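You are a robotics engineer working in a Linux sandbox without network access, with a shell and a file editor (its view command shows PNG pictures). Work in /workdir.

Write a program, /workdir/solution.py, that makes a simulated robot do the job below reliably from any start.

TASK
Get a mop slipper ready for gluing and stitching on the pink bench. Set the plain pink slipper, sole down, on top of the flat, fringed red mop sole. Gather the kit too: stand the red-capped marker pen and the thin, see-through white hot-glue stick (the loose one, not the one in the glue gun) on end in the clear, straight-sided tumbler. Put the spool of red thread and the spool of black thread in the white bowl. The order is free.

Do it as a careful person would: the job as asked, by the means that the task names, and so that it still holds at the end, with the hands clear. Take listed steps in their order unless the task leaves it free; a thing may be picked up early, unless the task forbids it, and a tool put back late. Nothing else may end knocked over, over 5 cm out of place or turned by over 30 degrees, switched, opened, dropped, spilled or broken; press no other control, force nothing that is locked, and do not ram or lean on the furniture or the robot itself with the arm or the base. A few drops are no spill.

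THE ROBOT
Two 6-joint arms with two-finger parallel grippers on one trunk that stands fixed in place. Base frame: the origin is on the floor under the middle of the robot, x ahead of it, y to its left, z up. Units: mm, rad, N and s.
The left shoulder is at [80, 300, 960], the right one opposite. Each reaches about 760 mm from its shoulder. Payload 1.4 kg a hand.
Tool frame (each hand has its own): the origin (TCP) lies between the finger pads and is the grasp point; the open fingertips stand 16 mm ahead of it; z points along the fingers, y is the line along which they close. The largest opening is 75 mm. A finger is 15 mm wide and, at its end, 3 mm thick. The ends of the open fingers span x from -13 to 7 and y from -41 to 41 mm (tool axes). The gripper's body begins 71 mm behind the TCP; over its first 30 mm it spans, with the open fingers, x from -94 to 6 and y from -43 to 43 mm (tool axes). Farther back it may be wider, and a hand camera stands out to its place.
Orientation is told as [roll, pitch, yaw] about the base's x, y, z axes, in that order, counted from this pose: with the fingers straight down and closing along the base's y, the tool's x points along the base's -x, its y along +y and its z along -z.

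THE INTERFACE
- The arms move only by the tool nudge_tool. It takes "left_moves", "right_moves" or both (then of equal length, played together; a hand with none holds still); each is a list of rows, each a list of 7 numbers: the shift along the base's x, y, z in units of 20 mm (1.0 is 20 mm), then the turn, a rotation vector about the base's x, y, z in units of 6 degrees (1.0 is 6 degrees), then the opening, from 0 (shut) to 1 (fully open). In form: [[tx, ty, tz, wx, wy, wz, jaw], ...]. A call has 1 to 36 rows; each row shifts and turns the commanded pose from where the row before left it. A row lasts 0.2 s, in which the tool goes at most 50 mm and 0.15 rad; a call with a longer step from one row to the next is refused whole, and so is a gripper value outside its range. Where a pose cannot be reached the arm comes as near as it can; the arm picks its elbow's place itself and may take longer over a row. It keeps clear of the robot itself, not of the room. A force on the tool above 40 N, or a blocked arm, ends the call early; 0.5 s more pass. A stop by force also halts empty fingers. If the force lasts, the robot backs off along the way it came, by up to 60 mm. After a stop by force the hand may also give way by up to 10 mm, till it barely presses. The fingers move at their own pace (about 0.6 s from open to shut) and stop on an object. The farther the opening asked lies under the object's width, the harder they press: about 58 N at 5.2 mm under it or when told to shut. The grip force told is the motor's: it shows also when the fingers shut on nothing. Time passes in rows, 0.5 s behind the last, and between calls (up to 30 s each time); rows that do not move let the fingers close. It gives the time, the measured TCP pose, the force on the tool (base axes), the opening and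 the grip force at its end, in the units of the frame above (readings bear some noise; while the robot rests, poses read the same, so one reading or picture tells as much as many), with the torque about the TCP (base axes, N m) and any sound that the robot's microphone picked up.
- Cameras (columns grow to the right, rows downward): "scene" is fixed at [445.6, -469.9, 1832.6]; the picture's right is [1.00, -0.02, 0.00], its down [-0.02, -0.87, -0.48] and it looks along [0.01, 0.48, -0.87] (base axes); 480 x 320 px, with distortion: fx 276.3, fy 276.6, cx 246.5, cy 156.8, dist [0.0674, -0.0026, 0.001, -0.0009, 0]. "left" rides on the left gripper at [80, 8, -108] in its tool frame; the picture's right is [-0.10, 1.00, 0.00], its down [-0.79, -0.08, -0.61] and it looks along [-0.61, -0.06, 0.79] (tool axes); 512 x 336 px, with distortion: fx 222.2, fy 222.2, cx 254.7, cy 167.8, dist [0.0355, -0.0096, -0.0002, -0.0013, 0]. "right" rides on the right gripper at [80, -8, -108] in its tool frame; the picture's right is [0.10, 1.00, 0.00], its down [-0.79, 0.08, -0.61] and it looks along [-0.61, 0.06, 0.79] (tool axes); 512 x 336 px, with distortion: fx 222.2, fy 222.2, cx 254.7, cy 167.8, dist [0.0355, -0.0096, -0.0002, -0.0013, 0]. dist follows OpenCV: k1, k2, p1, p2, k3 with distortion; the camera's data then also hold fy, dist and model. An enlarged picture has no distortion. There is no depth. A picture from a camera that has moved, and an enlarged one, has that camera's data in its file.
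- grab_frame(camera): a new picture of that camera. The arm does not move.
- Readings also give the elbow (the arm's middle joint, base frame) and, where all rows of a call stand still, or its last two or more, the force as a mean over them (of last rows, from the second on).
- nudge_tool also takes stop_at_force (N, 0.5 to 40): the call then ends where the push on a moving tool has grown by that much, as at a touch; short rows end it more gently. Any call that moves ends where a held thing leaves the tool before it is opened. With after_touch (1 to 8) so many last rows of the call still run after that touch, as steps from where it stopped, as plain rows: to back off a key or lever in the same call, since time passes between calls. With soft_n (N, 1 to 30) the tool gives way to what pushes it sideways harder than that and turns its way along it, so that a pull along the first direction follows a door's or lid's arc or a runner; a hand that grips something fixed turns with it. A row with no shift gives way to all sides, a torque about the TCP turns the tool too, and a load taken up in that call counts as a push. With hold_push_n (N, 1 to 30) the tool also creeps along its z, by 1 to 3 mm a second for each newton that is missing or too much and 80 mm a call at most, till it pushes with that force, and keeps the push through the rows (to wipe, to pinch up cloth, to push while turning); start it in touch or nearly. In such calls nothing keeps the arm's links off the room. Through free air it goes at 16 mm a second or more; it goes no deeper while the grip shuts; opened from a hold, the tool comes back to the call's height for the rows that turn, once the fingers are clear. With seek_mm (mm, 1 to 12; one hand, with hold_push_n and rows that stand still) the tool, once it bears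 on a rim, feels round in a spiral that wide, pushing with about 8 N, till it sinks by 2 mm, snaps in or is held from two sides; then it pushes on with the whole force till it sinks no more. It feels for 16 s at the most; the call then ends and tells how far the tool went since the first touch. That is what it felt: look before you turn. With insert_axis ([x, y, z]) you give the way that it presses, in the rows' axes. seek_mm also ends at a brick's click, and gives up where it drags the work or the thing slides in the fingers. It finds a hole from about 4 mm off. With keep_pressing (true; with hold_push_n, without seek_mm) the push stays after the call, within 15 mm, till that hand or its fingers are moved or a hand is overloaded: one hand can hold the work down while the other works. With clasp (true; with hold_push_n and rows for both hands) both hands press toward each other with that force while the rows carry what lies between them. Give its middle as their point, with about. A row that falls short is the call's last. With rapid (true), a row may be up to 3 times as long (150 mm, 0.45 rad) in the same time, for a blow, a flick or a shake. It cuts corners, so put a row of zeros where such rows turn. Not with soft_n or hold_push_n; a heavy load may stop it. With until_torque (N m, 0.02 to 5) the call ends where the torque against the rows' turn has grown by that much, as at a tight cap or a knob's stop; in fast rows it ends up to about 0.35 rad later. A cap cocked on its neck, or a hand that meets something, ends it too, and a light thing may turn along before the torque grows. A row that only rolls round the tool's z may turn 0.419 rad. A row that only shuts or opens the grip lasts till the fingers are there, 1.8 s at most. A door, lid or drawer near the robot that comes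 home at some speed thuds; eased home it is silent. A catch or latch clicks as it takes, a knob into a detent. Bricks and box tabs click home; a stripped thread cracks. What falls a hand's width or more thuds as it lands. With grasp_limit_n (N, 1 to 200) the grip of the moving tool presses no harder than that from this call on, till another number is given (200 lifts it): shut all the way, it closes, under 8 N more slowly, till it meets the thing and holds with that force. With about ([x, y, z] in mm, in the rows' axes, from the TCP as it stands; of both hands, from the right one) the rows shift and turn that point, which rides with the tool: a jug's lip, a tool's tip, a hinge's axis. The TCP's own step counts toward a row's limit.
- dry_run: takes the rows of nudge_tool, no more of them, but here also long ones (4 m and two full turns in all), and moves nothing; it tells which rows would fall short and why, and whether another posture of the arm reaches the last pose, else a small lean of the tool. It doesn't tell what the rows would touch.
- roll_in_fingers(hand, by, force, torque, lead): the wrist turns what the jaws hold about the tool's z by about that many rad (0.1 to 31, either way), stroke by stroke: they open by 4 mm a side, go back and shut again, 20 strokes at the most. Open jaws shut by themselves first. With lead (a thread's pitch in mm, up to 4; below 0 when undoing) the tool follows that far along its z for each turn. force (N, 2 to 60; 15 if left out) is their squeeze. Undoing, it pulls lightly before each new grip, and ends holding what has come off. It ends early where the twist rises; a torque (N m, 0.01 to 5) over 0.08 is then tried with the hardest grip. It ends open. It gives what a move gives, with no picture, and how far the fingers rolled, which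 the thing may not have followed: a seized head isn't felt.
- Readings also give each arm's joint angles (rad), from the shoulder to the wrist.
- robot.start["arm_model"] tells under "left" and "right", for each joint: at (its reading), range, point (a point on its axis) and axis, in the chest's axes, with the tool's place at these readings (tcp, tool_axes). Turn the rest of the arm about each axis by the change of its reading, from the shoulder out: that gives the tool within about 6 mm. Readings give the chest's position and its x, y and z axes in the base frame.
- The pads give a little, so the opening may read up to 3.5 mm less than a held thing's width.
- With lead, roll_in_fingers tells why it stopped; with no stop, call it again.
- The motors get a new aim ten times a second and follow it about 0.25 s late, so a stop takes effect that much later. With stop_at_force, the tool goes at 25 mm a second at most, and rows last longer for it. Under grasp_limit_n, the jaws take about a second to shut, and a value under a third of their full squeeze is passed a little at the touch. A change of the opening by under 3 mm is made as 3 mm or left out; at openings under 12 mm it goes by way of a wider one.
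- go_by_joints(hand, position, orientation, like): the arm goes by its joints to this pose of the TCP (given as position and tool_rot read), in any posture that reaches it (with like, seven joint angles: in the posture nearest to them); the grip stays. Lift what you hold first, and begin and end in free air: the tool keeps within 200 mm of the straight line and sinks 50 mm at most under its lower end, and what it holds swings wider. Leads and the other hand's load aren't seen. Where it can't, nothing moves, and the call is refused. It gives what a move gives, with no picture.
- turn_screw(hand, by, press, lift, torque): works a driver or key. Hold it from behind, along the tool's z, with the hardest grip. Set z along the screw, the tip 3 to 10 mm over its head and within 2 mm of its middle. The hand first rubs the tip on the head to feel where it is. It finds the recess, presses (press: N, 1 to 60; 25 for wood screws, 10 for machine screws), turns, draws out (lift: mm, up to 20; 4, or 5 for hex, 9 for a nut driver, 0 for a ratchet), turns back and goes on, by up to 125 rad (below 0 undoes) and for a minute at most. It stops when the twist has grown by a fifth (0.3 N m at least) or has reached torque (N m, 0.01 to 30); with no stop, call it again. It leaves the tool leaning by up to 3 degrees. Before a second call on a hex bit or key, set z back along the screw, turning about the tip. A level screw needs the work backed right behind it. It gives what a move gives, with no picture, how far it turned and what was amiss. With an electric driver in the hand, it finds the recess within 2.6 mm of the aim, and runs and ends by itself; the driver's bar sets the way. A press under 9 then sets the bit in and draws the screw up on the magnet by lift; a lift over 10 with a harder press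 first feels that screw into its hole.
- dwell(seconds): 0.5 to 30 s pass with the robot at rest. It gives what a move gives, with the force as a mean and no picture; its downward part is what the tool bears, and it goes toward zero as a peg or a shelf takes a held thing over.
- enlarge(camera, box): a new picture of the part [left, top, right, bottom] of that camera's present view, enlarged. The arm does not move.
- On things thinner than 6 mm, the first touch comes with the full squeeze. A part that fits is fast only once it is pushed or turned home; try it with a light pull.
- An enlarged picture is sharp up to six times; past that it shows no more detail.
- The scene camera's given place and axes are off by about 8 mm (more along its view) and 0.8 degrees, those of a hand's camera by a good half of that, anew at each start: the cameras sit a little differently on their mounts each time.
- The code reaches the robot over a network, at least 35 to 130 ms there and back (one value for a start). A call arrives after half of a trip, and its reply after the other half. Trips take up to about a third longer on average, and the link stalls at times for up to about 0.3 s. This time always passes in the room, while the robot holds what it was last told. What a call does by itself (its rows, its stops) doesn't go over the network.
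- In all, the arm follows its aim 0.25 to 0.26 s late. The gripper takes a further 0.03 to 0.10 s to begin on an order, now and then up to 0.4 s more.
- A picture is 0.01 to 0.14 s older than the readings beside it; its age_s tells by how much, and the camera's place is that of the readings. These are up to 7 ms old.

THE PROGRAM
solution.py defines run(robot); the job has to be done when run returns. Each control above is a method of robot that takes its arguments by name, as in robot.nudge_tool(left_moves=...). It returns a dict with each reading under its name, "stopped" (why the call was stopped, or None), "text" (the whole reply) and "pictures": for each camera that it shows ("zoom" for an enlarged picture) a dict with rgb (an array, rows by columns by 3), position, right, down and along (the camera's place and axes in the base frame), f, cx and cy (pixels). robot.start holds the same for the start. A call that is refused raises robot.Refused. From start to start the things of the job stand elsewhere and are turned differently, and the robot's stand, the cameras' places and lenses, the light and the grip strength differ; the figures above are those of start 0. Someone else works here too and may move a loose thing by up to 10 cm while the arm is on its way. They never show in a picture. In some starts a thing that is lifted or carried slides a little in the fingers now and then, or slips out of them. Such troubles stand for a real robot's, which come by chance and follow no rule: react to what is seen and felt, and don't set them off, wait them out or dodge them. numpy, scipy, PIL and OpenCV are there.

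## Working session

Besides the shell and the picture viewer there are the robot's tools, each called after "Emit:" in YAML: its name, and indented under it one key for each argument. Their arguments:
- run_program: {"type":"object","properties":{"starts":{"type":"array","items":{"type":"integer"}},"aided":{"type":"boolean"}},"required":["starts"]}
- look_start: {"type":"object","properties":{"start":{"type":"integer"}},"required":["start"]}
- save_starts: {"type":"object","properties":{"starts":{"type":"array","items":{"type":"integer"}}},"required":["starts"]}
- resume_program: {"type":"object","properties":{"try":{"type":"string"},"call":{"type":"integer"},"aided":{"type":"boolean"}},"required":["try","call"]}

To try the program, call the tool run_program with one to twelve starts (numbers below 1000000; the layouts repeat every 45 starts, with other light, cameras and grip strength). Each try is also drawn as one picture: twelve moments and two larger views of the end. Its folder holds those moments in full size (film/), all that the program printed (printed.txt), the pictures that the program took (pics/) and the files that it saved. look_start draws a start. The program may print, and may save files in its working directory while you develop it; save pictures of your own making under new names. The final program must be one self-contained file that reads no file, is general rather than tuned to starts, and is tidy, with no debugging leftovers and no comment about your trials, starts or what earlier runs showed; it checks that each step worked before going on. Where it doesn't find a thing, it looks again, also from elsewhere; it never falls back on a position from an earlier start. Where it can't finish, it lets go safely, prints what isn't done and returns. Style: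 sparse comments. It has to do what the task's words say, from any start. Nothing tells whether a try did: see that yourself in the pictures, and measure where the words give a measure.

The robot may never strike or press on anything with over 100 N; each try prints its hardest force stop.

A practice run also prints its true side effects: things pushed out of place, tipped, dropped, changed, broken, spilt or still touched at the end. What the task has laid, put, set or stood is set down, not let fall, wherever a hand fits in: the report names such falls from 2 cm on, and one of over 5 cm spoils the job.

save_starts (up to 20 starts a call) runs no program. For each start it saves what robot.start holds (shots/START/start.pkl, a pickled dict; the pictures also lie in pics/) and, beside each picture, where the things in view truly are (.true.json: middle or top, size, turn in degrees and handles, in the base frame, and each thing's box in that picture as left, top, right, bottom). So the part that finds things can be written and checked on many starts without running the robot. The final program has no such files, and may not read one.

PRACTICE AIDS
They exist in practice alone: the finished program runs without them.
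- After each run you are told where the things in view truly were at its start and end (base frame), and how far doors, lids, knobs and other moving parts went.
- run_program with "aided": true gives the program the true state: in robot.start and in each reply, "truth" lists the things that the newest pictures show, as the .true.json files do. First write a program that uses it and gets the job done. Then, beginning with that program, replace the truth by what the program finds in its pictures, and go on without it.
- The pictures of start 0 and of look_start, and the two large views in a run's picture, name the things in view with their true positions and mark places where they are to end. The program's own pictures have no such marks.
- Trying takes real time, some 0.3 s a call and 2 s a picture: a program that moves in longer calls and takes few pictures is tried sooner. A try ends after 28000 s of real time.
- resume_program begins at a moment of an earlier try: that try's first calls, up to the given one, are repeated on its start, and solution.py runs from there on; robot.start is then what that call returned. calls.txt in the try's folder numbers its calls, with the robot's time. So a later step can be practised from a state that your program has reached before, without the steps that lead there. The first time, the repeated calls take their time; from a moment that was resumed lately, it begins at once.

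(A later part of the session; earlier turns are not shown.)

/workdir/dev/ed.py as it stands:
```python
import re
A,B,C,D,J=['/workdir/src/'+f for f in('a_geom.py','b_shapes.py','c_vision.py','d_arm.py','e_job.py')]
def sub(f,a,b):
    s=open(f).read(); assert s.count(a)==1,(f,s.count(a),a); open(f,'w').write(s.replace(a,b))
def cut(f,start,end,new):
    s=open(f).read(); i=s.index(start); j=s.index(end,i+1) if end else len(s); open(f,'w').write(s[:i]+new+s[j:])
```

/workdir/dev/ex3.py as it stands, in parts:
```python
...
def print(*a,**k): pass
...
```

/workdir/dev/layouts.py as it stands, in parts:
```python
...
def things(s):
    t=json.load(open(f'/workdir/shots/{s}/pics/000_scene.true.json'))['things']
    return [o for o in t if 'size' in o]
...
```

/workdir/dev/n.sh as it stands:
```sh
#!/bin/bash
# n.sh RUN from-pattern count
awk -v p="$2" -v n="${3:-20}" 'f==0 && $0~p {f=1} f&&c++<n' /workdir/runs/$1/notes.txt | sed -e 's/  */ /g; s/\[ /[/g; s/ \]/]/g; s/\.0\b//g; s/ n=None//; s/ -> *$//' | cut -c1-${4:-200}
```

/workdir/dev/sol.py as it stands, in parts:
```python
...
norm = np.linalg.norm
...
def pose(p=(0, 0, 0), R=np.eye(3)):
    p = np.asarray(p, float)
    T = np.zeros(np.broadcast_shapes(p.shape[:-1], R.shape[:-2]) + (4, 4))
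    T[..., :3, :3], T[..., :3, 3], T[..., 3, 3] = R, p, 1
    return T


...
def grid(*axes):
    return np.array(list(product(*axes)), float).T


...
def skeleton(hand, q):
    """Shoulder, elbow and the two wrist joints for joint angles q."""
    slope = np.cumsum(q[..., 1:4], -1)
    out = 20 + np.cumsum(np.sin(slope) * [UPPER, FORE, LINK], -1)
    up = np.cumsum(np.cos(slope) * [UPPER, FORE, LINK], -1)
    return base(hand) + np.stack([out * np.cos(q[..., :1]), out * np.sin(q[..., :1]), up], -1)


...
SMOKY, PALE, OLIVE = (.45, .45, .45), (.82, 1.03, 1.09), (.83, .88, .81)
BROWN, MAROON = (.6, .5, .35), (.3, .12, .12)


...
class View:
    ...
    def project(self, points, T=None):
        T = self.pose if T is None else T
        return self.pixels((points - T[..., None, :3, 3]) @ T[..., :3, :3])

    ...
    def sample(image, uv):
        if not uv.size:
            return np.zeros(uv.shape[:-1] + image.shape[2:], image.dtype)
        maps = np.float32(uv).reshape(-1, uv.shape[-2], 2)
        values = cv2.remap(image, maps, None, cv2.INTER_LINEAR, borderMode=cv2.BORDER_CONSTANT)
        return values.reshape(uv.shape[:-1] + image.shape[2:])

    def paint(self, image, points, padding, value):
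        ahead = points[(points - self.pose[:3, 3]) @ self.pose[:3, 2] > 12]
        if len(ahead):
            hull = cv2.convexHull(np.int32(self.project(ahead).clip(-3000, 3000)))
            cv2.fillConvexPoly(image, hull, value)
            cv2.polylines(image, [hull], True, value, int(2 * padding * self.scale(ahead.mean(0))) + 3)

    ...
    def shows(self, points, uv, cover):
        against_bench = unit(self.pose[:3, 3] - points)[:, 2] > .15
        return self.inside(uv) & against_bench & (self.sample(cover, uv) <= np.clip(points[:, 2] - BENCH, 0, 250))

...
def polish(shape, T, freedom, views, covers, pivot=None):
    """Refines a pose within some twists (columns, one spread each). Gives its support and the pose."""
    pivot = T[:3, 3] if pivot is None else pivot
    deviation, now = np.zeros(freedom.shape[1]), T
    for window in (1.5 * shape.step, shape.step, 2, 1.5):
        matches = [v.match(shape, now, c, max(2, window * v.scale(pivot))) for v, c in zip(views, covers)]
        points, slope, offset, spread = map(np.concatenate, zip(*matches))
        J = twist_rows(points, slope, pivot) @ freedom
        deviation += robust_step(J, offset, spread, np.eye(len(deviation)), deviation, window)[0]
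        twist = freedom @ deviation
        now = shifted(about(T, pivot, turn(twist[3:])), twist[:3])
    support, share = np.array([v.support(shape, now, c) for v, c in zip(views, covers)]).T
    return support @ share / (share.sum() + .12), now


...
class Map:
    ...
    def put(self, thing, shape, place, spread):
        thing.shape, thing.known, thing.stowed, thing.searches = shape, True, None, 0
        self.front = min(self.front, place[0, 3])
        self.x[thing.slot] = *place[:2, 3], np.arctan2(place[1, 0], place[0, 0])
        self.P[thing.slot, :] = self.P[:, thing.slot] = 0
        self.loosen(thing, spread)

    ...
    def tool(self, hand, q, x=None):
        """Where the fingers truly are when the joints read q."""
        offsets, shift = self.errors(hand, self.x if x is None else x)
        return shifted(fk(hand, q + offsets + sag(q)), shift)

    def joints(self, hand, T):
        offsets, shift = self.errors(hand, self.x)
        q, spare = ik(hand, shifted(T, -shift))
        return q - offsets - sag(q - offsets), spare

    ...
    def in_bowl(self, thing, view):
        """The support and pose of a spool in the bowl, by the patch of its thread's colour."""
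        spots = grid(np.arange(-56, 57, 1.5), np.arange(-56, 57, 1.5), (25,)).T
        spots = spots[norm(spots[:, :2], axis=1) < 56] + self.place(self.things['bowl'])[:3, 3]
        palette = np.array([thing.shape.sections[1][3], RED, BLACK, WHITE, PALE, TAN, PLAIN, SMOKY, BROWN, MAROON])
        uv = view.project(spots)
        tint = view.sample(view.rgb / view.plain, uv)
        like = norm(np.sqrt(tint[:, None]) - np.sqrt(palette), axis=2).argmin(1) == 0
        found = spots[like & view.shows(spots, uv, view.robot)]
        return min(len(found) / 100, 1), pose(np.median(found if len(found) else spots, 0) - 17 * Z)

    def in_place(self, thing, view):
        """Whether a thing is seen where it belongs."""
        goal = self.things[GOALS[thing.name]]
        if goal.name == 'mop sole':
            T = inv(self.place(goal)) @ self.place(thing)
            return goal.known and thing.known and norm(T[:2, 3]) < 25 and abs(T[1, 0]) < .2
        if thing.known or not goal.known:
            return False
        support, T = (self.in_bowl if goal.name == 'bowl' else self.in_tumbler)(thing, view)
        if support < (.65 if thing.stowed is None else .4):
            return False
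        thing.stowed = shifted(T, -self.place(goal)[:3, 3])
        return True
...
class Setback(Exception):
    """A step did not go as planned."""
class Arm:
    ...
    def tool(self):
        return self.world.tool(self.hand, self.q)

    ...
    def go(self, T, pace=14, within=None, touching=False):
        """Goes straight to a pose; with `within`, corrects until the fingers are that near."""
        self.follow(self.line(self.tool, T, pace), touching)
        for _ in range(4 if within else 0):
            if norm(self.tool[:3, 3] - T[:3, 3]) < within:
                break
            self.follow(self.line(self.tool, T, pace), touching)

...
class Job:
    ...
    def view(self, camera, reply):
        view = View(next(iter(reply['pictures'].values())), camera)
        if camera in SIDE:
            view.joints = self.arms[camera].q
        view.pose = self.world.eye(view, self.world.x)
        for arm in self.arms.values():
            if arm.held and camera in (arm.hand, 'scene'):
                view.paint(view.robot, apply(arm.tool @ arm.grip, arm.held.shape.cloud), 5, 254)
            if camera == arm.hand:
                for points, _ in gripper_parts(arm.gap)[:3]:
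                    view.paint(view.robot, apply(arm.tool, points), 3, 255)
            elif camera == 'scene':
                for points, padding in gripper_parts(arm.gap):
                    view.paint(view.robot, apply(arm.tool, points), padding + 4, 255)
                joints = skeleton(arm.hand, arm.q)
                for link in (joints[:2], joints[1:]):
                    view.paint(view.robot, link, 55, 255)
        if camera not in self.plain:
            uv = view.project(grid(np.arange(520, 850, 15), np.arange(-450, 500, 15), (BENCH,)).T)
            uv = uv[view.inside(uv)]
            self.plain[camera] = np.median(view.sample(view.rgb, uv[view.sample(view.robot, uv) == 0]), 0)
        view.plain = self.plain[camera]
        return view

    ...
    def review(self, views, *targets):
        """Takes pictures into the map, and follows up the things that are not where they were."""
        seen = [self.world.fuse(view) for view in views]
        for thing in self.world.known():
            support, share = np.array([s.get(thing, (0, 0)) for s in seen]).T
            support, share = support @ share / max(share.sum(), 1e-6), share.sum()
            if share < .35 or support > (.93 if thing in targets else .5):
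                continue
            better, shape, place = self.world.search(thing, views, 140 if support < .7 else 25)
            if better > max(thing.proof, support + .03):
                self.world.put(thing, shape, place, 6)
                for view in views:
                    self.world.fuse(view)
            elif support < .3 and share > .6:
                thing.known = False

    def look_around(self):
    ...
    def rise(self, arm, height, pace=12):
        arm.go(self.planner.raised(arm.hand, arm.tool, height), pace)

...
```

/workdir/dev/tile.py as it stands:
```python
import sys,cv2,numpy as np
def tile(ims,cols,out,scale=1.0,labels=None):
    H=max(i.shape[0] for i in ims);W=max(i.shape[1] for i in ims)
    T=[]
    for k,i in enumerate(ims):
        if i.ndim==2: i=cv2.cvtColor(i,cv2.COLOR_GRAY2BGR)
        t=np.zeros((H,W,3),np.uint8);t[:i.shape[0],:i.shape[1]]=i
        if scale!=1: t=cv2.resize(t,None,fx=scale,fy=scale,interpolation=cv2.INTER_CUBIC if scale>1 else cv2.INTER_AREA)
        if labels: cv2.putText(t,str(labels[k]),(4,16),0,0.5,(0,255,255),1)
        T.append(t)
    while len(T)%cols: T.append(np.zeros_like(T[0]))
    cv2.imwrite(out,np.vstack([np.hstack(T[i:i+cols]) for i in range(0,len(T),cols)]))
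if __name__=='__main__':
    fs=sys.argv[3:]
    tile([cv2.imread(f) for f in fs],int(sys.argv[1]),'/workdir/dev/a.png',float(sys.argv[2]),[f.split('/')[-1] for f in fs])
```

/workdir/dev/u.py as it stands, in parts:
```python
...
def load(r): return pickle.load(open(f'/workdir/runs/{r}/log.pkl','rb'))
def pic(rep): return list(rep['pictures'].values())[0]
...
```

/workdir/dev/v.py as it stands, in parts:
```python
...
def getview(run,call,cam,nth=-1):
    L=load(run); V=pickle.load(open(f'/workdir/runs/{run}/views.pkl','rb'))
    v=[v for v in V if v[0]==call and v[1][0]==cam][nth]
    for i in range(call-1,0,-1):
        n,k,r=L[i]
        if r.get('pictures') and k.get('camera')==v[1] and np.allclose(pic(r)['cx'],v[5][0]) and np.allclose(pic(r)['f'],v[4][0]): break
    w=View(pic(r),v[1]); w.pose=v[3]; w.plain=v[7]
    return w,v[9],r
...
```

```bash
cd /workdir; dev/n.sh 015_start13 '^ 9[0-9] approach .right,bowl' 14 150; dev/n.sh 015_start13 '^108 in_bowl' 22 120 | grep -v fuse; dev/n.sh 015_start13 '^1[56][0-9] approach .right,bowl' 9 170; cd dev; python3 - <<'E'
from u import *
L=load('015_start13')
ims=[cv2.resize(pic(L[i][2])['rgb'],(480,320)) for i in (107,117,118,121,122,172)if L[i][2].get('pictures')]
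ims+=[ims[0]*0]*(6-len(ims))
cv2.imwrite('a.png',np.vstack([np.hstack(ims[:3]),np.hstack(ims[3:])])[:,:,::-1])
E
```

```text
 97 approach [right,bowl,f,66] -> Move(c0.1 p[531.1 8.3 843.9] pitch44 gap38) 
100 go [[531.1 8.3 855.9],12] -> err [-0.6 -0.3 -1.2] F [-2.6, -1.4, -1.4] gap 26.9 n=1.5 TRUE [533, 7, 839] foot 817 tilt 2 yaw -156 d=[-1. -3.3 0.3]
102 fuse [right] -> mop s:[0.53,0.06] 
102 fuse [scene] -> bowl:[1.00,0.63] black:[0.10,0.64] 
102 search [black spool,140] -> [0.00,None,None] 
102 look [right,bowl]
102 last_look [right,bowl,Move(c0.1 p[531.1 8.3 843.9] pitch44 gap38)] -> [531.1 8.4 843.9] 
104 go [[531.1 8.4 843.9],5] -> err [0.3 0.8 1.1] F [0.3, -0.7, 2.6] gap 26.9 n=3 TRUE [534, 8, 829] foot 807 tilt 3 yaw -156 d=[-1.1 -3.5 -0.]
105 set_jaw [38] -> gap 37.8 at [531.4 9.1 844.9]
106 go [[531.4 9.1 909.9],12] -> err [1.4 1. -0.7] F [1.2, 0.1, -2.4] gap 37.8 
106 let_go [right,38,bowl]
106 set_down [right,red spool,False]
106 deliver [right,red spool,False]
107 travel [right,[235. -300. 975.]] -> err [2. -0.3 3.6] gap 37.8 
108 in_bowl [red spool,scene] -> [0.03,[533.5 17.4 808.]] 
108 in_place [red spool,scene] -> False 
116 search [red spool,280] -> [0.37,S,[536.6 -371.6 800.]] 
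116 search [black spool,280] -> [0.91,S,[639.1 -163.4 800.]] 
116 look_around []
117 travel [right,[400. -250. 995.]] -> err [0.7 1.2 0.7] gap 37.8 
118 search [red spool,280] -> [0.69,S,[591. 81. 800.]] 
118 in_place [red spool,right] -> False 
119 travel [right,[235. -300. 975.]] -> err [0.6 1.4 3.1] gap 37.8 
119 find [red spool]
119 taking [left,red spool,False] -> Move(c3.4 p[589.2 80.2 839.5] pitch30 gap64) 
119 choose -> [left,red spool,False] 
119 taking [left,red spool,False] -> Move(c3.4 p[589.2 80.2 839.5] pitch30 gap64) 
156 approach [right,bowl,f,66] -> Move(c0.1 p[533.3 9.6 845.1] pitch28 gap38) 
161 go [[533.3 9.6 857.1],12] -> err [23.5 16.3 16.4] F [-0.1, 0.9, 19.2] gap 26.9 n=1.5 TRUE [556, 22, 870] foot 844 tilt 23 yaw -47 d=[-3.8 -5.9 13.4]
163 fuse [right] -> mop s:[-0.62,0.35] bowl:[0.00,0.47] slipp:[-0.07,0.32] 
163 fuse [scene] -> bowl:[1.00,0.54] 
163 search [bowl,140] -> [0.48,S,[520.3 1.5 800.]] 
163 look [right,bowl]
163 last_look [right,bowl,Move(c0.1 p[533.3 9.6 845.1] pitch28 gap38)] -> [533.3 9.8 845.1] 
168 go [[533.3 9.8 845.1],5] -> err [-18.6 -14. -13.7] F [-4.5, -2.2, -1.4] gap 26.9 n=3 TRUE [503, -17, 833] foot 816 tilt 87 yaw -55 d=[-12. -12.8 18.8]
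169 set_jaw [38] -> gap 37.8 at [520.5 -1.2 833.]
```

View /workdir/dev/a.png

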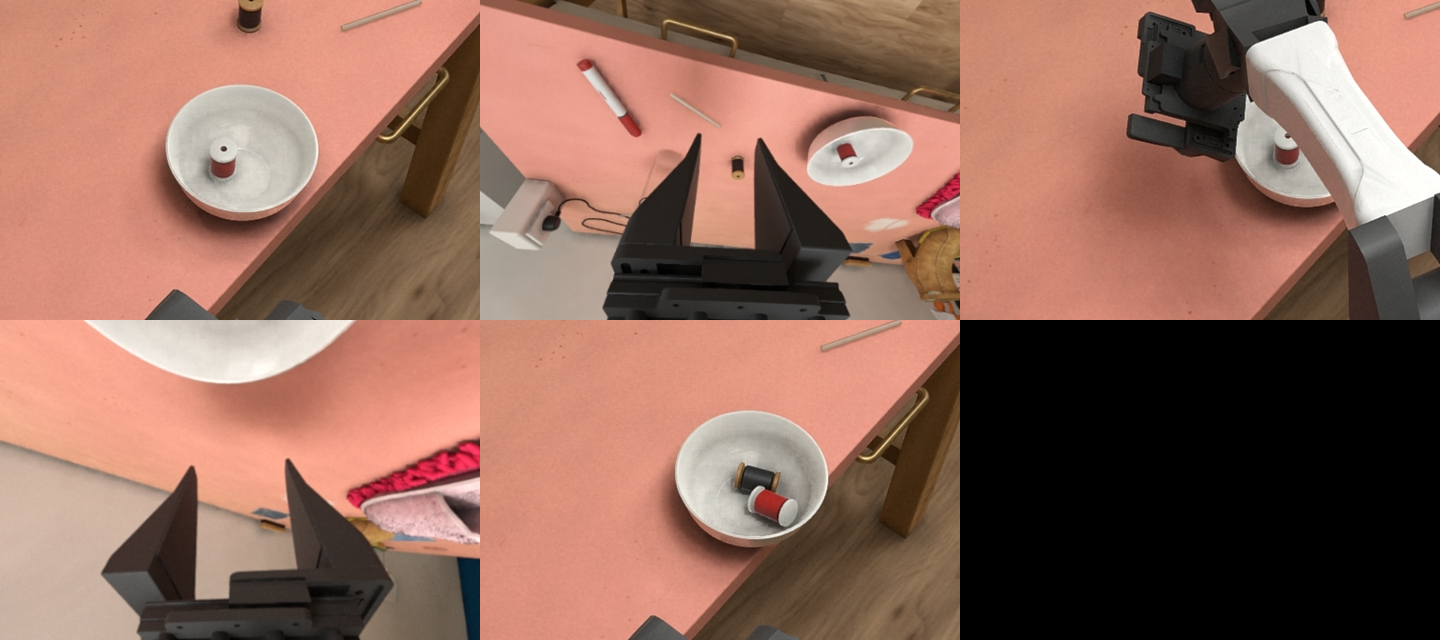

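```bash
cd /workdir/dev; cat > w4.py <<'E'
from u import *
from v import getview
import re
for run in sys.argv[1:]:
    L=load(run); N=open(f'/workdir/runs/{run}/notes.txt').read(); o=run[:3]+run[9:]
    cs=sorted(set(map(int,re.findall(r'(\d+) in_bowl',N))))
    for c in [cs[0],cs[-1]]:
        try: w,things,r=getview(run,c,'s')
        except IndexError: continue
        spots = grid(np.arange(-56, 57, 1.5), np.arange(-56, 57, 1.5), (25,)).T
        spots = spots[norm(spots[:, :2], axis=1) < 56] + np.r_[things['bowl'][1][:2],800]
        t=w.sample(w.rgb/w.plain,w.project(spots))
        ratio=t[:,0]/t[:,1:].mean(1); white=np.median(t,0)
        red=ratio>1.45; dark=(t.max(1)<.42*white.max())&(ratio<1.25)&(t[:,2]>.85*t[:,1])
        o+=' | %s%s w%.2f red %d (%.1f) dark %d (%.2f)'%('R'*('red spool' not in things),'B'*('black spool' not in things),white.max(),red.sum(),np.median(ratio[red]) if red.any() else 0,dark.sum(),np.median(t.max(1)[dark])/white.max() if dark.any() else 0)
    print(o)
E
python3 w4.py $(ls ../runs | grep ^01[45]); K=1 python3 v.py 015_start13 102s 102r 118r
```

```text
01412 | B w1.46 red 4 (1.8) dark 248 (0.26) | RB w1.34 red 254 (1.8) dark 323 (0.27)
0142 | R w1.45 red 116 (1.6) dark 46 (0.35) | RB w1.25 red 139 (1.7) dark 314 (0.26)
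0143 | R w1.47 red 106 (1.5) dark 85 (0.29) | RB w1.26 red 127 (1.5) dark 284 (0.25)
0144 | R w1.34 red 291 (1.9) dark 18 (0.40) | RB w1.24 red 259 (2.0) dark 250 (0.26)
0147 | B w1.34 red 7 (2.0) dark 283 (0.25) | RB w1.33 red 7 (2.0) dark 272 (0.24)
0149 | B w1.33 red 9 (2.1) dark 268 (0.24) | RB w1.13 red 182 (1.6) dark 313 (0.27)
01513 | RB w1.52 red 36 (1.5) dark 68 (0.32) | RB w1.30 red 290 (2.4) dark 393 (0.29)
01514 | R w1.35 red 39 (1.5) dark 80 (0.32) | RB w1.18 red 72 (1.5) dark 256 (0.26)
01515 | R w1.39 red 178 (1.5) dark 76 (0.30) | RB w1.20 red 190 (1.6) dark 223 (0.28)
01517 | R w1.51 red 149 (1.5) dark 73 (0.30) | RB w1.32 red 167 (1.5) dark 161 (0.31)
01519 | R w1.47 red 148 (1.5) dark 73 (0.30) | RB w1.27 red 155 (1.5) dark 235 (0.26)
01520 | R w1.36 red 126 (1.6) dark 58 (0.33) | RB w1.18 red 154 (1.6) dark 296 (0.25)
01521 | R w1.35 red 179 (1.5) dark 68 (0.30) | RB w1.15 red 174 (1.5) dark 312 (0.24)
01522 | R w1.33 red 187 (1.6) dark 66 (0.32) | RB w1.10 red 209 (1.6) dark 361 (0.25)
01523 | R w1.23 red 298 (1.8) dark 62 (0.32) | RB w0.92 red 301 (1.8) dark 385 (0.27)
01524 | R w1.35 red 234 (1.7) dark 63 (0.34) | RB w1.00 red 250 (1.8) dark 377 (0.27)
01539 | B w1.42 red 11 (3.7) dark 278 (0.21) | B w1.42 red 11 (3.7) dark 278 (0.21)
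0157 | B w1.34 red 8 (1.6) dark 264 (0.24) | RB w1.21 red 141 (1.6) dark 338 (0.24)/workdir/dev/w4.py:13: RuntimeWarning: divide by zero encountered in divide
  ratio=t[:,0]/t[:,1:].mean(1); white=np.median(t,0)
```

View /workdir/dev/a.png

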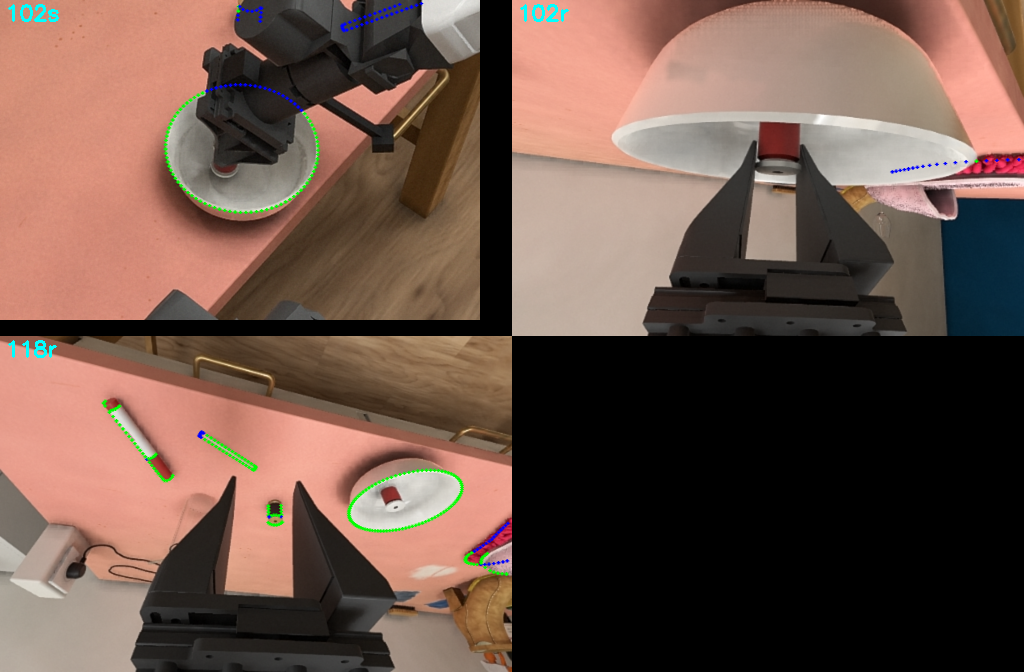

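```bash
cd /workdir/dev; sed -i 's/red=ratio>1.45; dark=.*/red=ratio>1.22; dark=(t.max(1)<.42*white.max())\&(ratio<.9)/' w4.py; python3 w4.py $(ls ../runs | grep ^01[45]) 2>/dev/null | sed -e 's/ w[0-9.]*//g; s/ ([0-9.]*)//g' | paste - - ; dev=.; ./n.sh 015_start39 'choose -> .left,red' 32 150 | grep -v fuse
```

```text
01412 | B red 9 dark 227 | RB red 288 dark 281	0142 | R red 168 dark 7 | RB red 182 dark 253
0143 | R red 195 dark 18 | RB red 221 dark 201	0144 | R red 309 dark 11 | RB red 280 dark 225
0147 | B red 10 dark 265 | RB red 9 dark 260	0149 | B red 16 dark 261 | RB red 231 dark 276
01513 | RB red 111 dark 9 | RB red 319 dark 371	01514 | R red 140 dark 16 | RB red 167 dark 168
01515 | R red 250 dark 22 | RB red 273 dark 154	01517 | R red 228 dark 20 | RB red 251 dark 105
01519 | R red 227 dark 16 | RB red 237 dark 154	01520 | R red 195 dark 10 | RB red 221 dark 223
01521 | R red 251 dark 14 | RB red 264 dark 230	01522 | R red 240 dark 23 | RB red 266 dark 302
01523 | R red 343 dark 15 | RB red 351 dark 338	01524 | R red 279 dark 16 | RB red 297 dark 332
01539 | B red 14 dark 271 | B red 14 dark 271	0157 | B red 12 dark 254 | RB red 195 dark 272
```

```bash
cd /workdir/dev; python3 - <<'E'
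from ed import *
sub(B,"\nBROWN, MAROON = (.6, .5, .35), (.3, .12, .12)","")
cut(C,"        palette = np.array(","    def in_place(",'''        uv = view.project(spots)
        tint = view.sample(view.rgb / view.plain, uv) + 1e-3
        redness, light = tint[:, 0] / tint[:, 1:].mean(1), tint.max(1) / np.median(tint.max(1))
        like = redness > 1.22 if thing.name == 'red spool' else (redness < .9) & (light < .42)
        found = spots[like & view.shows(spots, uv, view.robot)]
        return min(len(found) / 110, 1), pose(np.median(found if len(found) else spots, 0) - 17 * Z)

''')
sub(C,"return support @ share / (share.sum() + .12), now","return support @ share / max(share.sum() + .12, .6), now")
sub(C,"thing.shape, thing.known, thing.stowed, thing.searches = shape, True, None, 0","thing.shape, thing.known, thing.searches = shape, True, 0")
sub(J,"        thing.known = False\n        self.rise(arm, 45, 10)","        thing.known, thing.stowed = False, None\n        self.rise(arm, 45, 10)")
sub(J,"elif support < .3 and share > .6:","elif support < .3 and share > .6 and (thing in targets or not targets):")
sub(J,'''                for link in (joints[:2], joints[1:]):
                    view.paint(view.robot, link, 55, 255)''','''                view.paint(view.robot, joints[:2], 55, 255)
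                view.paint(view.robot, joints[1:], 75, 255)''')
sub(A,'"""Shoulder, elbow and the two wrist joints for joint angles q."""','"""The elbow and the two wrist joints for joint angles q."""')
sub(D,'''        for _ in range(4 if within else 0):
            if norm(self.tool[:3, 3] - T[:3, 3]) < within:
                break
''','''        for limit in (22, 13, 11, 9) if within else ():
            miss = norm(self.tool[:3, 3] - T[:3, 3])
            if miss < within:
                break
            if miss > limit:
                self.aim = self.reading
                raise Setback('something is in the way')
''')
E
grep -n "choose" ../runs/015_start39/notes.txt;  ./n.sh 015_start39 'choose -> .*red' 40 150 | grep -v fuse; cat ../runs/01[45]*/notes.txt | grep -E " go .*n=[0-9]" | sed -E 's/.*err \[([^]]*)\].*/\1/' | awk '{e=sqrt($1*$1+$2*$2+$3*$3); h[int(e)]++} END{for(i=0;i<40;i++) if(h[i]) printf "%d:%d ",i,h[i]}'
```

```text
42: 28 choose  -> [left,slipper,False] 
90: 63 choose  -> [right,black spool,False] 
137:101 choose  -> [right,glue stick,False] 
187:131 choose  -> [right,marker,False] 
235:167 choose  -> [left,red spool,False] 
269:195 choose  -> [left,red spool,False] 
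299:221 choose  -> [left,red spool,False] 
317:227 choose  ->  
0:170 1:347 2:62 3:21 4:8 5:8 6:3 7:1 8:2 9:1 11:1 21:1 27:1 32:1 
```

```bash
cd /workdir/dev; ./n.sh 015_start39 '^167 choose' 66 150 | grep -v -E "fuse|look|search"; cat ../runs/01[45]*/notes.txt | grep -E " go .*n=[0-9]" | awk '{s=$0; sub(/.*err \[/,"",s); sub(/\].*/,"",s); split(s,a," "); e=sqrt(a[1]^2+a[2]^2+a[3]^2); if(e>6) print}' | sed -e 's/  */ /g' | cut -c1-130
```

```text
167 choose -> [left,red spool,False] 
167 taking [left,red spool,False] -> Move(c41.5 p[753.8 -5.8 839.4] pitch75 gap64) 
168 set_jaw [64] -> gap 64 at [235.2 299.3 980.4]
169 travel [left,[753.8 -5.8 909.4]] -> err [-1.7 -0.7 6.1] gap 64 
171 taking [left,red spool,False] -> Move(c41.3 p[753.7 -5.9 839.4] pitch75 gap64) 
174 go [[753.7 -5.9 909.4]] -> err [0.3 0.7 -0.1] F [-1, 0.4, -1.4] gap 64 n=2 
174 approach [left,red spool,f,70] -> Move(c41.3 p[753.7 -5.9 839.4] pitch75 gap64) 
179 go [[753.7 -5.9 853.1]] -> err [1.2 0.1 3.2] F [8.8, -5, -3.7] gap 64 n=2 
186 go [[754.2 -5.7 853.1]] -> err [0.6 -0.9 2.6] F [-7.1, 3.4, 2.4] gap 64 n=1.2 
190 go [[754.2 -5.7 839.4],7] -> err [0.5 0.1 0.9] F [1.7, -0.8, -1.3] gap 64 n=2 
191 set_jaw [0] -> gap 4.8 at [757.1 -5.9 852.3]
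191 SETBACK in take the fingers missed the red spool
192 set_jaw [18.80] -> gap 18.8 at [756.1 -5.5 846.9]
193 go [[756.1 -5.5 896.9],12] -> err [1. -0.2 1.4] F [4.1, -2.8, -2.3] gap 18.8 
194 travel [left,[235. 300. 975.]] -> err [-0.6 -0.3 0.6] gap 18.8 
194 withdraw [left]
195 in_place [red spool,scene] -> False 
195 taking [right,red spool,False]
195 taking [left,red spool,False] -> Move(c41.4 p[754.1 -5.7 839.4] pitch75 gap64) 
195 taking [right,red spool,True]
195 taking [left,red spool,True] -> Move(c44.2 p[754.1 -5.7 839.4] pitch75 gap64) 
195 choose -> [left,red spool,False] 
195 taking [left,red spool,False] -> Move(c41.4 p[754.1 -5.7 839.4] pitch75 gap64) 
196 set_jaw [64] -> gap 64.2 at [233.4 300.6 975.9]
197 travel [left,[754.1 -5.7 909.4]] -> err [0.4 -0.7 3.5] gap 64.2 
199 taking [left,red spool,False] -> Move(c41.8 p[751.9 -10.6 839.4] pitch75 gap64) 
201 go [[751.9 -10.6 909.4]] -> err [0.2 -0.7 0.7] F [5.4, -2.4, -1.7] gap 64.2 n=2 
201 approach [left,red spool,f,70] -> Move(c41.8 p[751.9 -10.6 839.4] pitch75 gap64) 
206 go [[751.9 -10.6 853.1]] -> err [-2.3 0.8 -9.2] F [4.8, -2.1, -2.1] gap 64.2 n=2 
213 go [[751.8 -10.6 853.1]] -> err [-0.5 0.3 -1.6] F [7.1, -2, -2.1] gap 64.2 n=1.2 
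215 go [[751.8 -10.6 839.4],7] -> err [0.8 0. 0.4] F [-3.3, 2.1, 2.1] gap 64.2 n=2 
216 set_jaw [0] -> gap 5.8 at [755.8 -11.5 849.2]
216 SETBACK in take the fingers missed the red spool
217 set_jaw [19.80] -> gap 19.8 at [754.4 -11. 844.]
218 go [[754.4 -11. 894.],12] -> err [-2.3 -0.1 -11.2] F [1.3, -1, -2.7] gap 19.8 
220 travel [left,[235. 300. 975.]] -> err [-1.4 -0.8 2.6] gap 19.8 
220 withdraw [left]
221 in_place [red spool,scene] -> False 
221 taking [right,red spool,False]
221 taking [left,red spool,False] -> Move(c41.7 p[751.8 -10.6 839.4] pitch75 gap64) 
221 taking [right,red spool,True]
221 taking [left,red spool,True] -> Move(c44.5 p[751.8 -10.6 839.4] pitch75 gap64) 
221 choose -> [left,red spool,False] 
221 taking [left,red spool,False] -> Move(c41.7 p[751.8 -10.6 839.4] pitch75 gap64) 
124 go [[572.9 -29.1 852.1],12] -> err [3.1 2.6 5.6] F [-4.1, -2.4, -1.3] gap 26.0 n=1.5 TRUE [578.0, -27.0, 848.0] foot 826 tilt 
 57 go [[628.5 425.5 878. ],12] -> err [-0.3 -0.5 -8.2] F [6.7, 0.6, -0.4] gap 35.5 n=1.5 TRUE [625.0, 410.0, 852.0] foot 815 tilt
300 go [[746.2 -94.6 857. ]] -> err [ 3.9 1.8 21.3] F [0.5, -0.3, 0.4] gap 63.9 n=2 
161 go [[533.3 9.6 857.1],12] -> err [23.5 16.3 16.4] F [-0.1, 0.9, 19.2] gap 26.9 n=1.5 TRUE [556.0, 22.0, 870.0] foot 844 tilt 2
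168 go [[533.3 9.8 845.1],5] -> err [-18.6 -14. -13.7] F [-4.5, -2.2, -1.4] gap 26.9 n=3 TRUE [503.0, -17.0, 833.0] foot 816 tilt 
 62 go [[632. 379.9 878.4],12] -> err [ 1.5 -0.2 5.9] F [2.8, 1.5, -1.4] gap 36.2 n=1.5 TRUE [648.0, 388.0, 868.0] foot 829 tilt 2
 87 go [[561.3 -1.4 913.9]] -> err [ -2.2 -1.3 -11.3] F [-0.5, -0.4, -2.4] gap 26.7 n=2 TRUE [558.0, -4.0, 882.0] foot 859 tilt 7 
 86 go [[ 658.3 -105.5 858.4]] -> err [1.9 1. 8. ] F [-5.8, -3.1, 1.0] gap 64.0 n=1.2 
 79 go [[ 669.4 -238.3 831.2],7] -> err [2.9 0.5 6.1] F [-3.5, -0.5, 1.2] gap 47.9 n=2 
 41 go [[586.5 158.7 892. ]] -> err [-3. 0.9 -6.5] F [-6.9, 2.6, -0.1] gap 75.0 n=1.2 
206 go [[751.9 -10.6 853.1]] -> err [-2.3 0.8 -9.2] F [4.8, -2.1, -2.1] gap 64.2 n=2 
```

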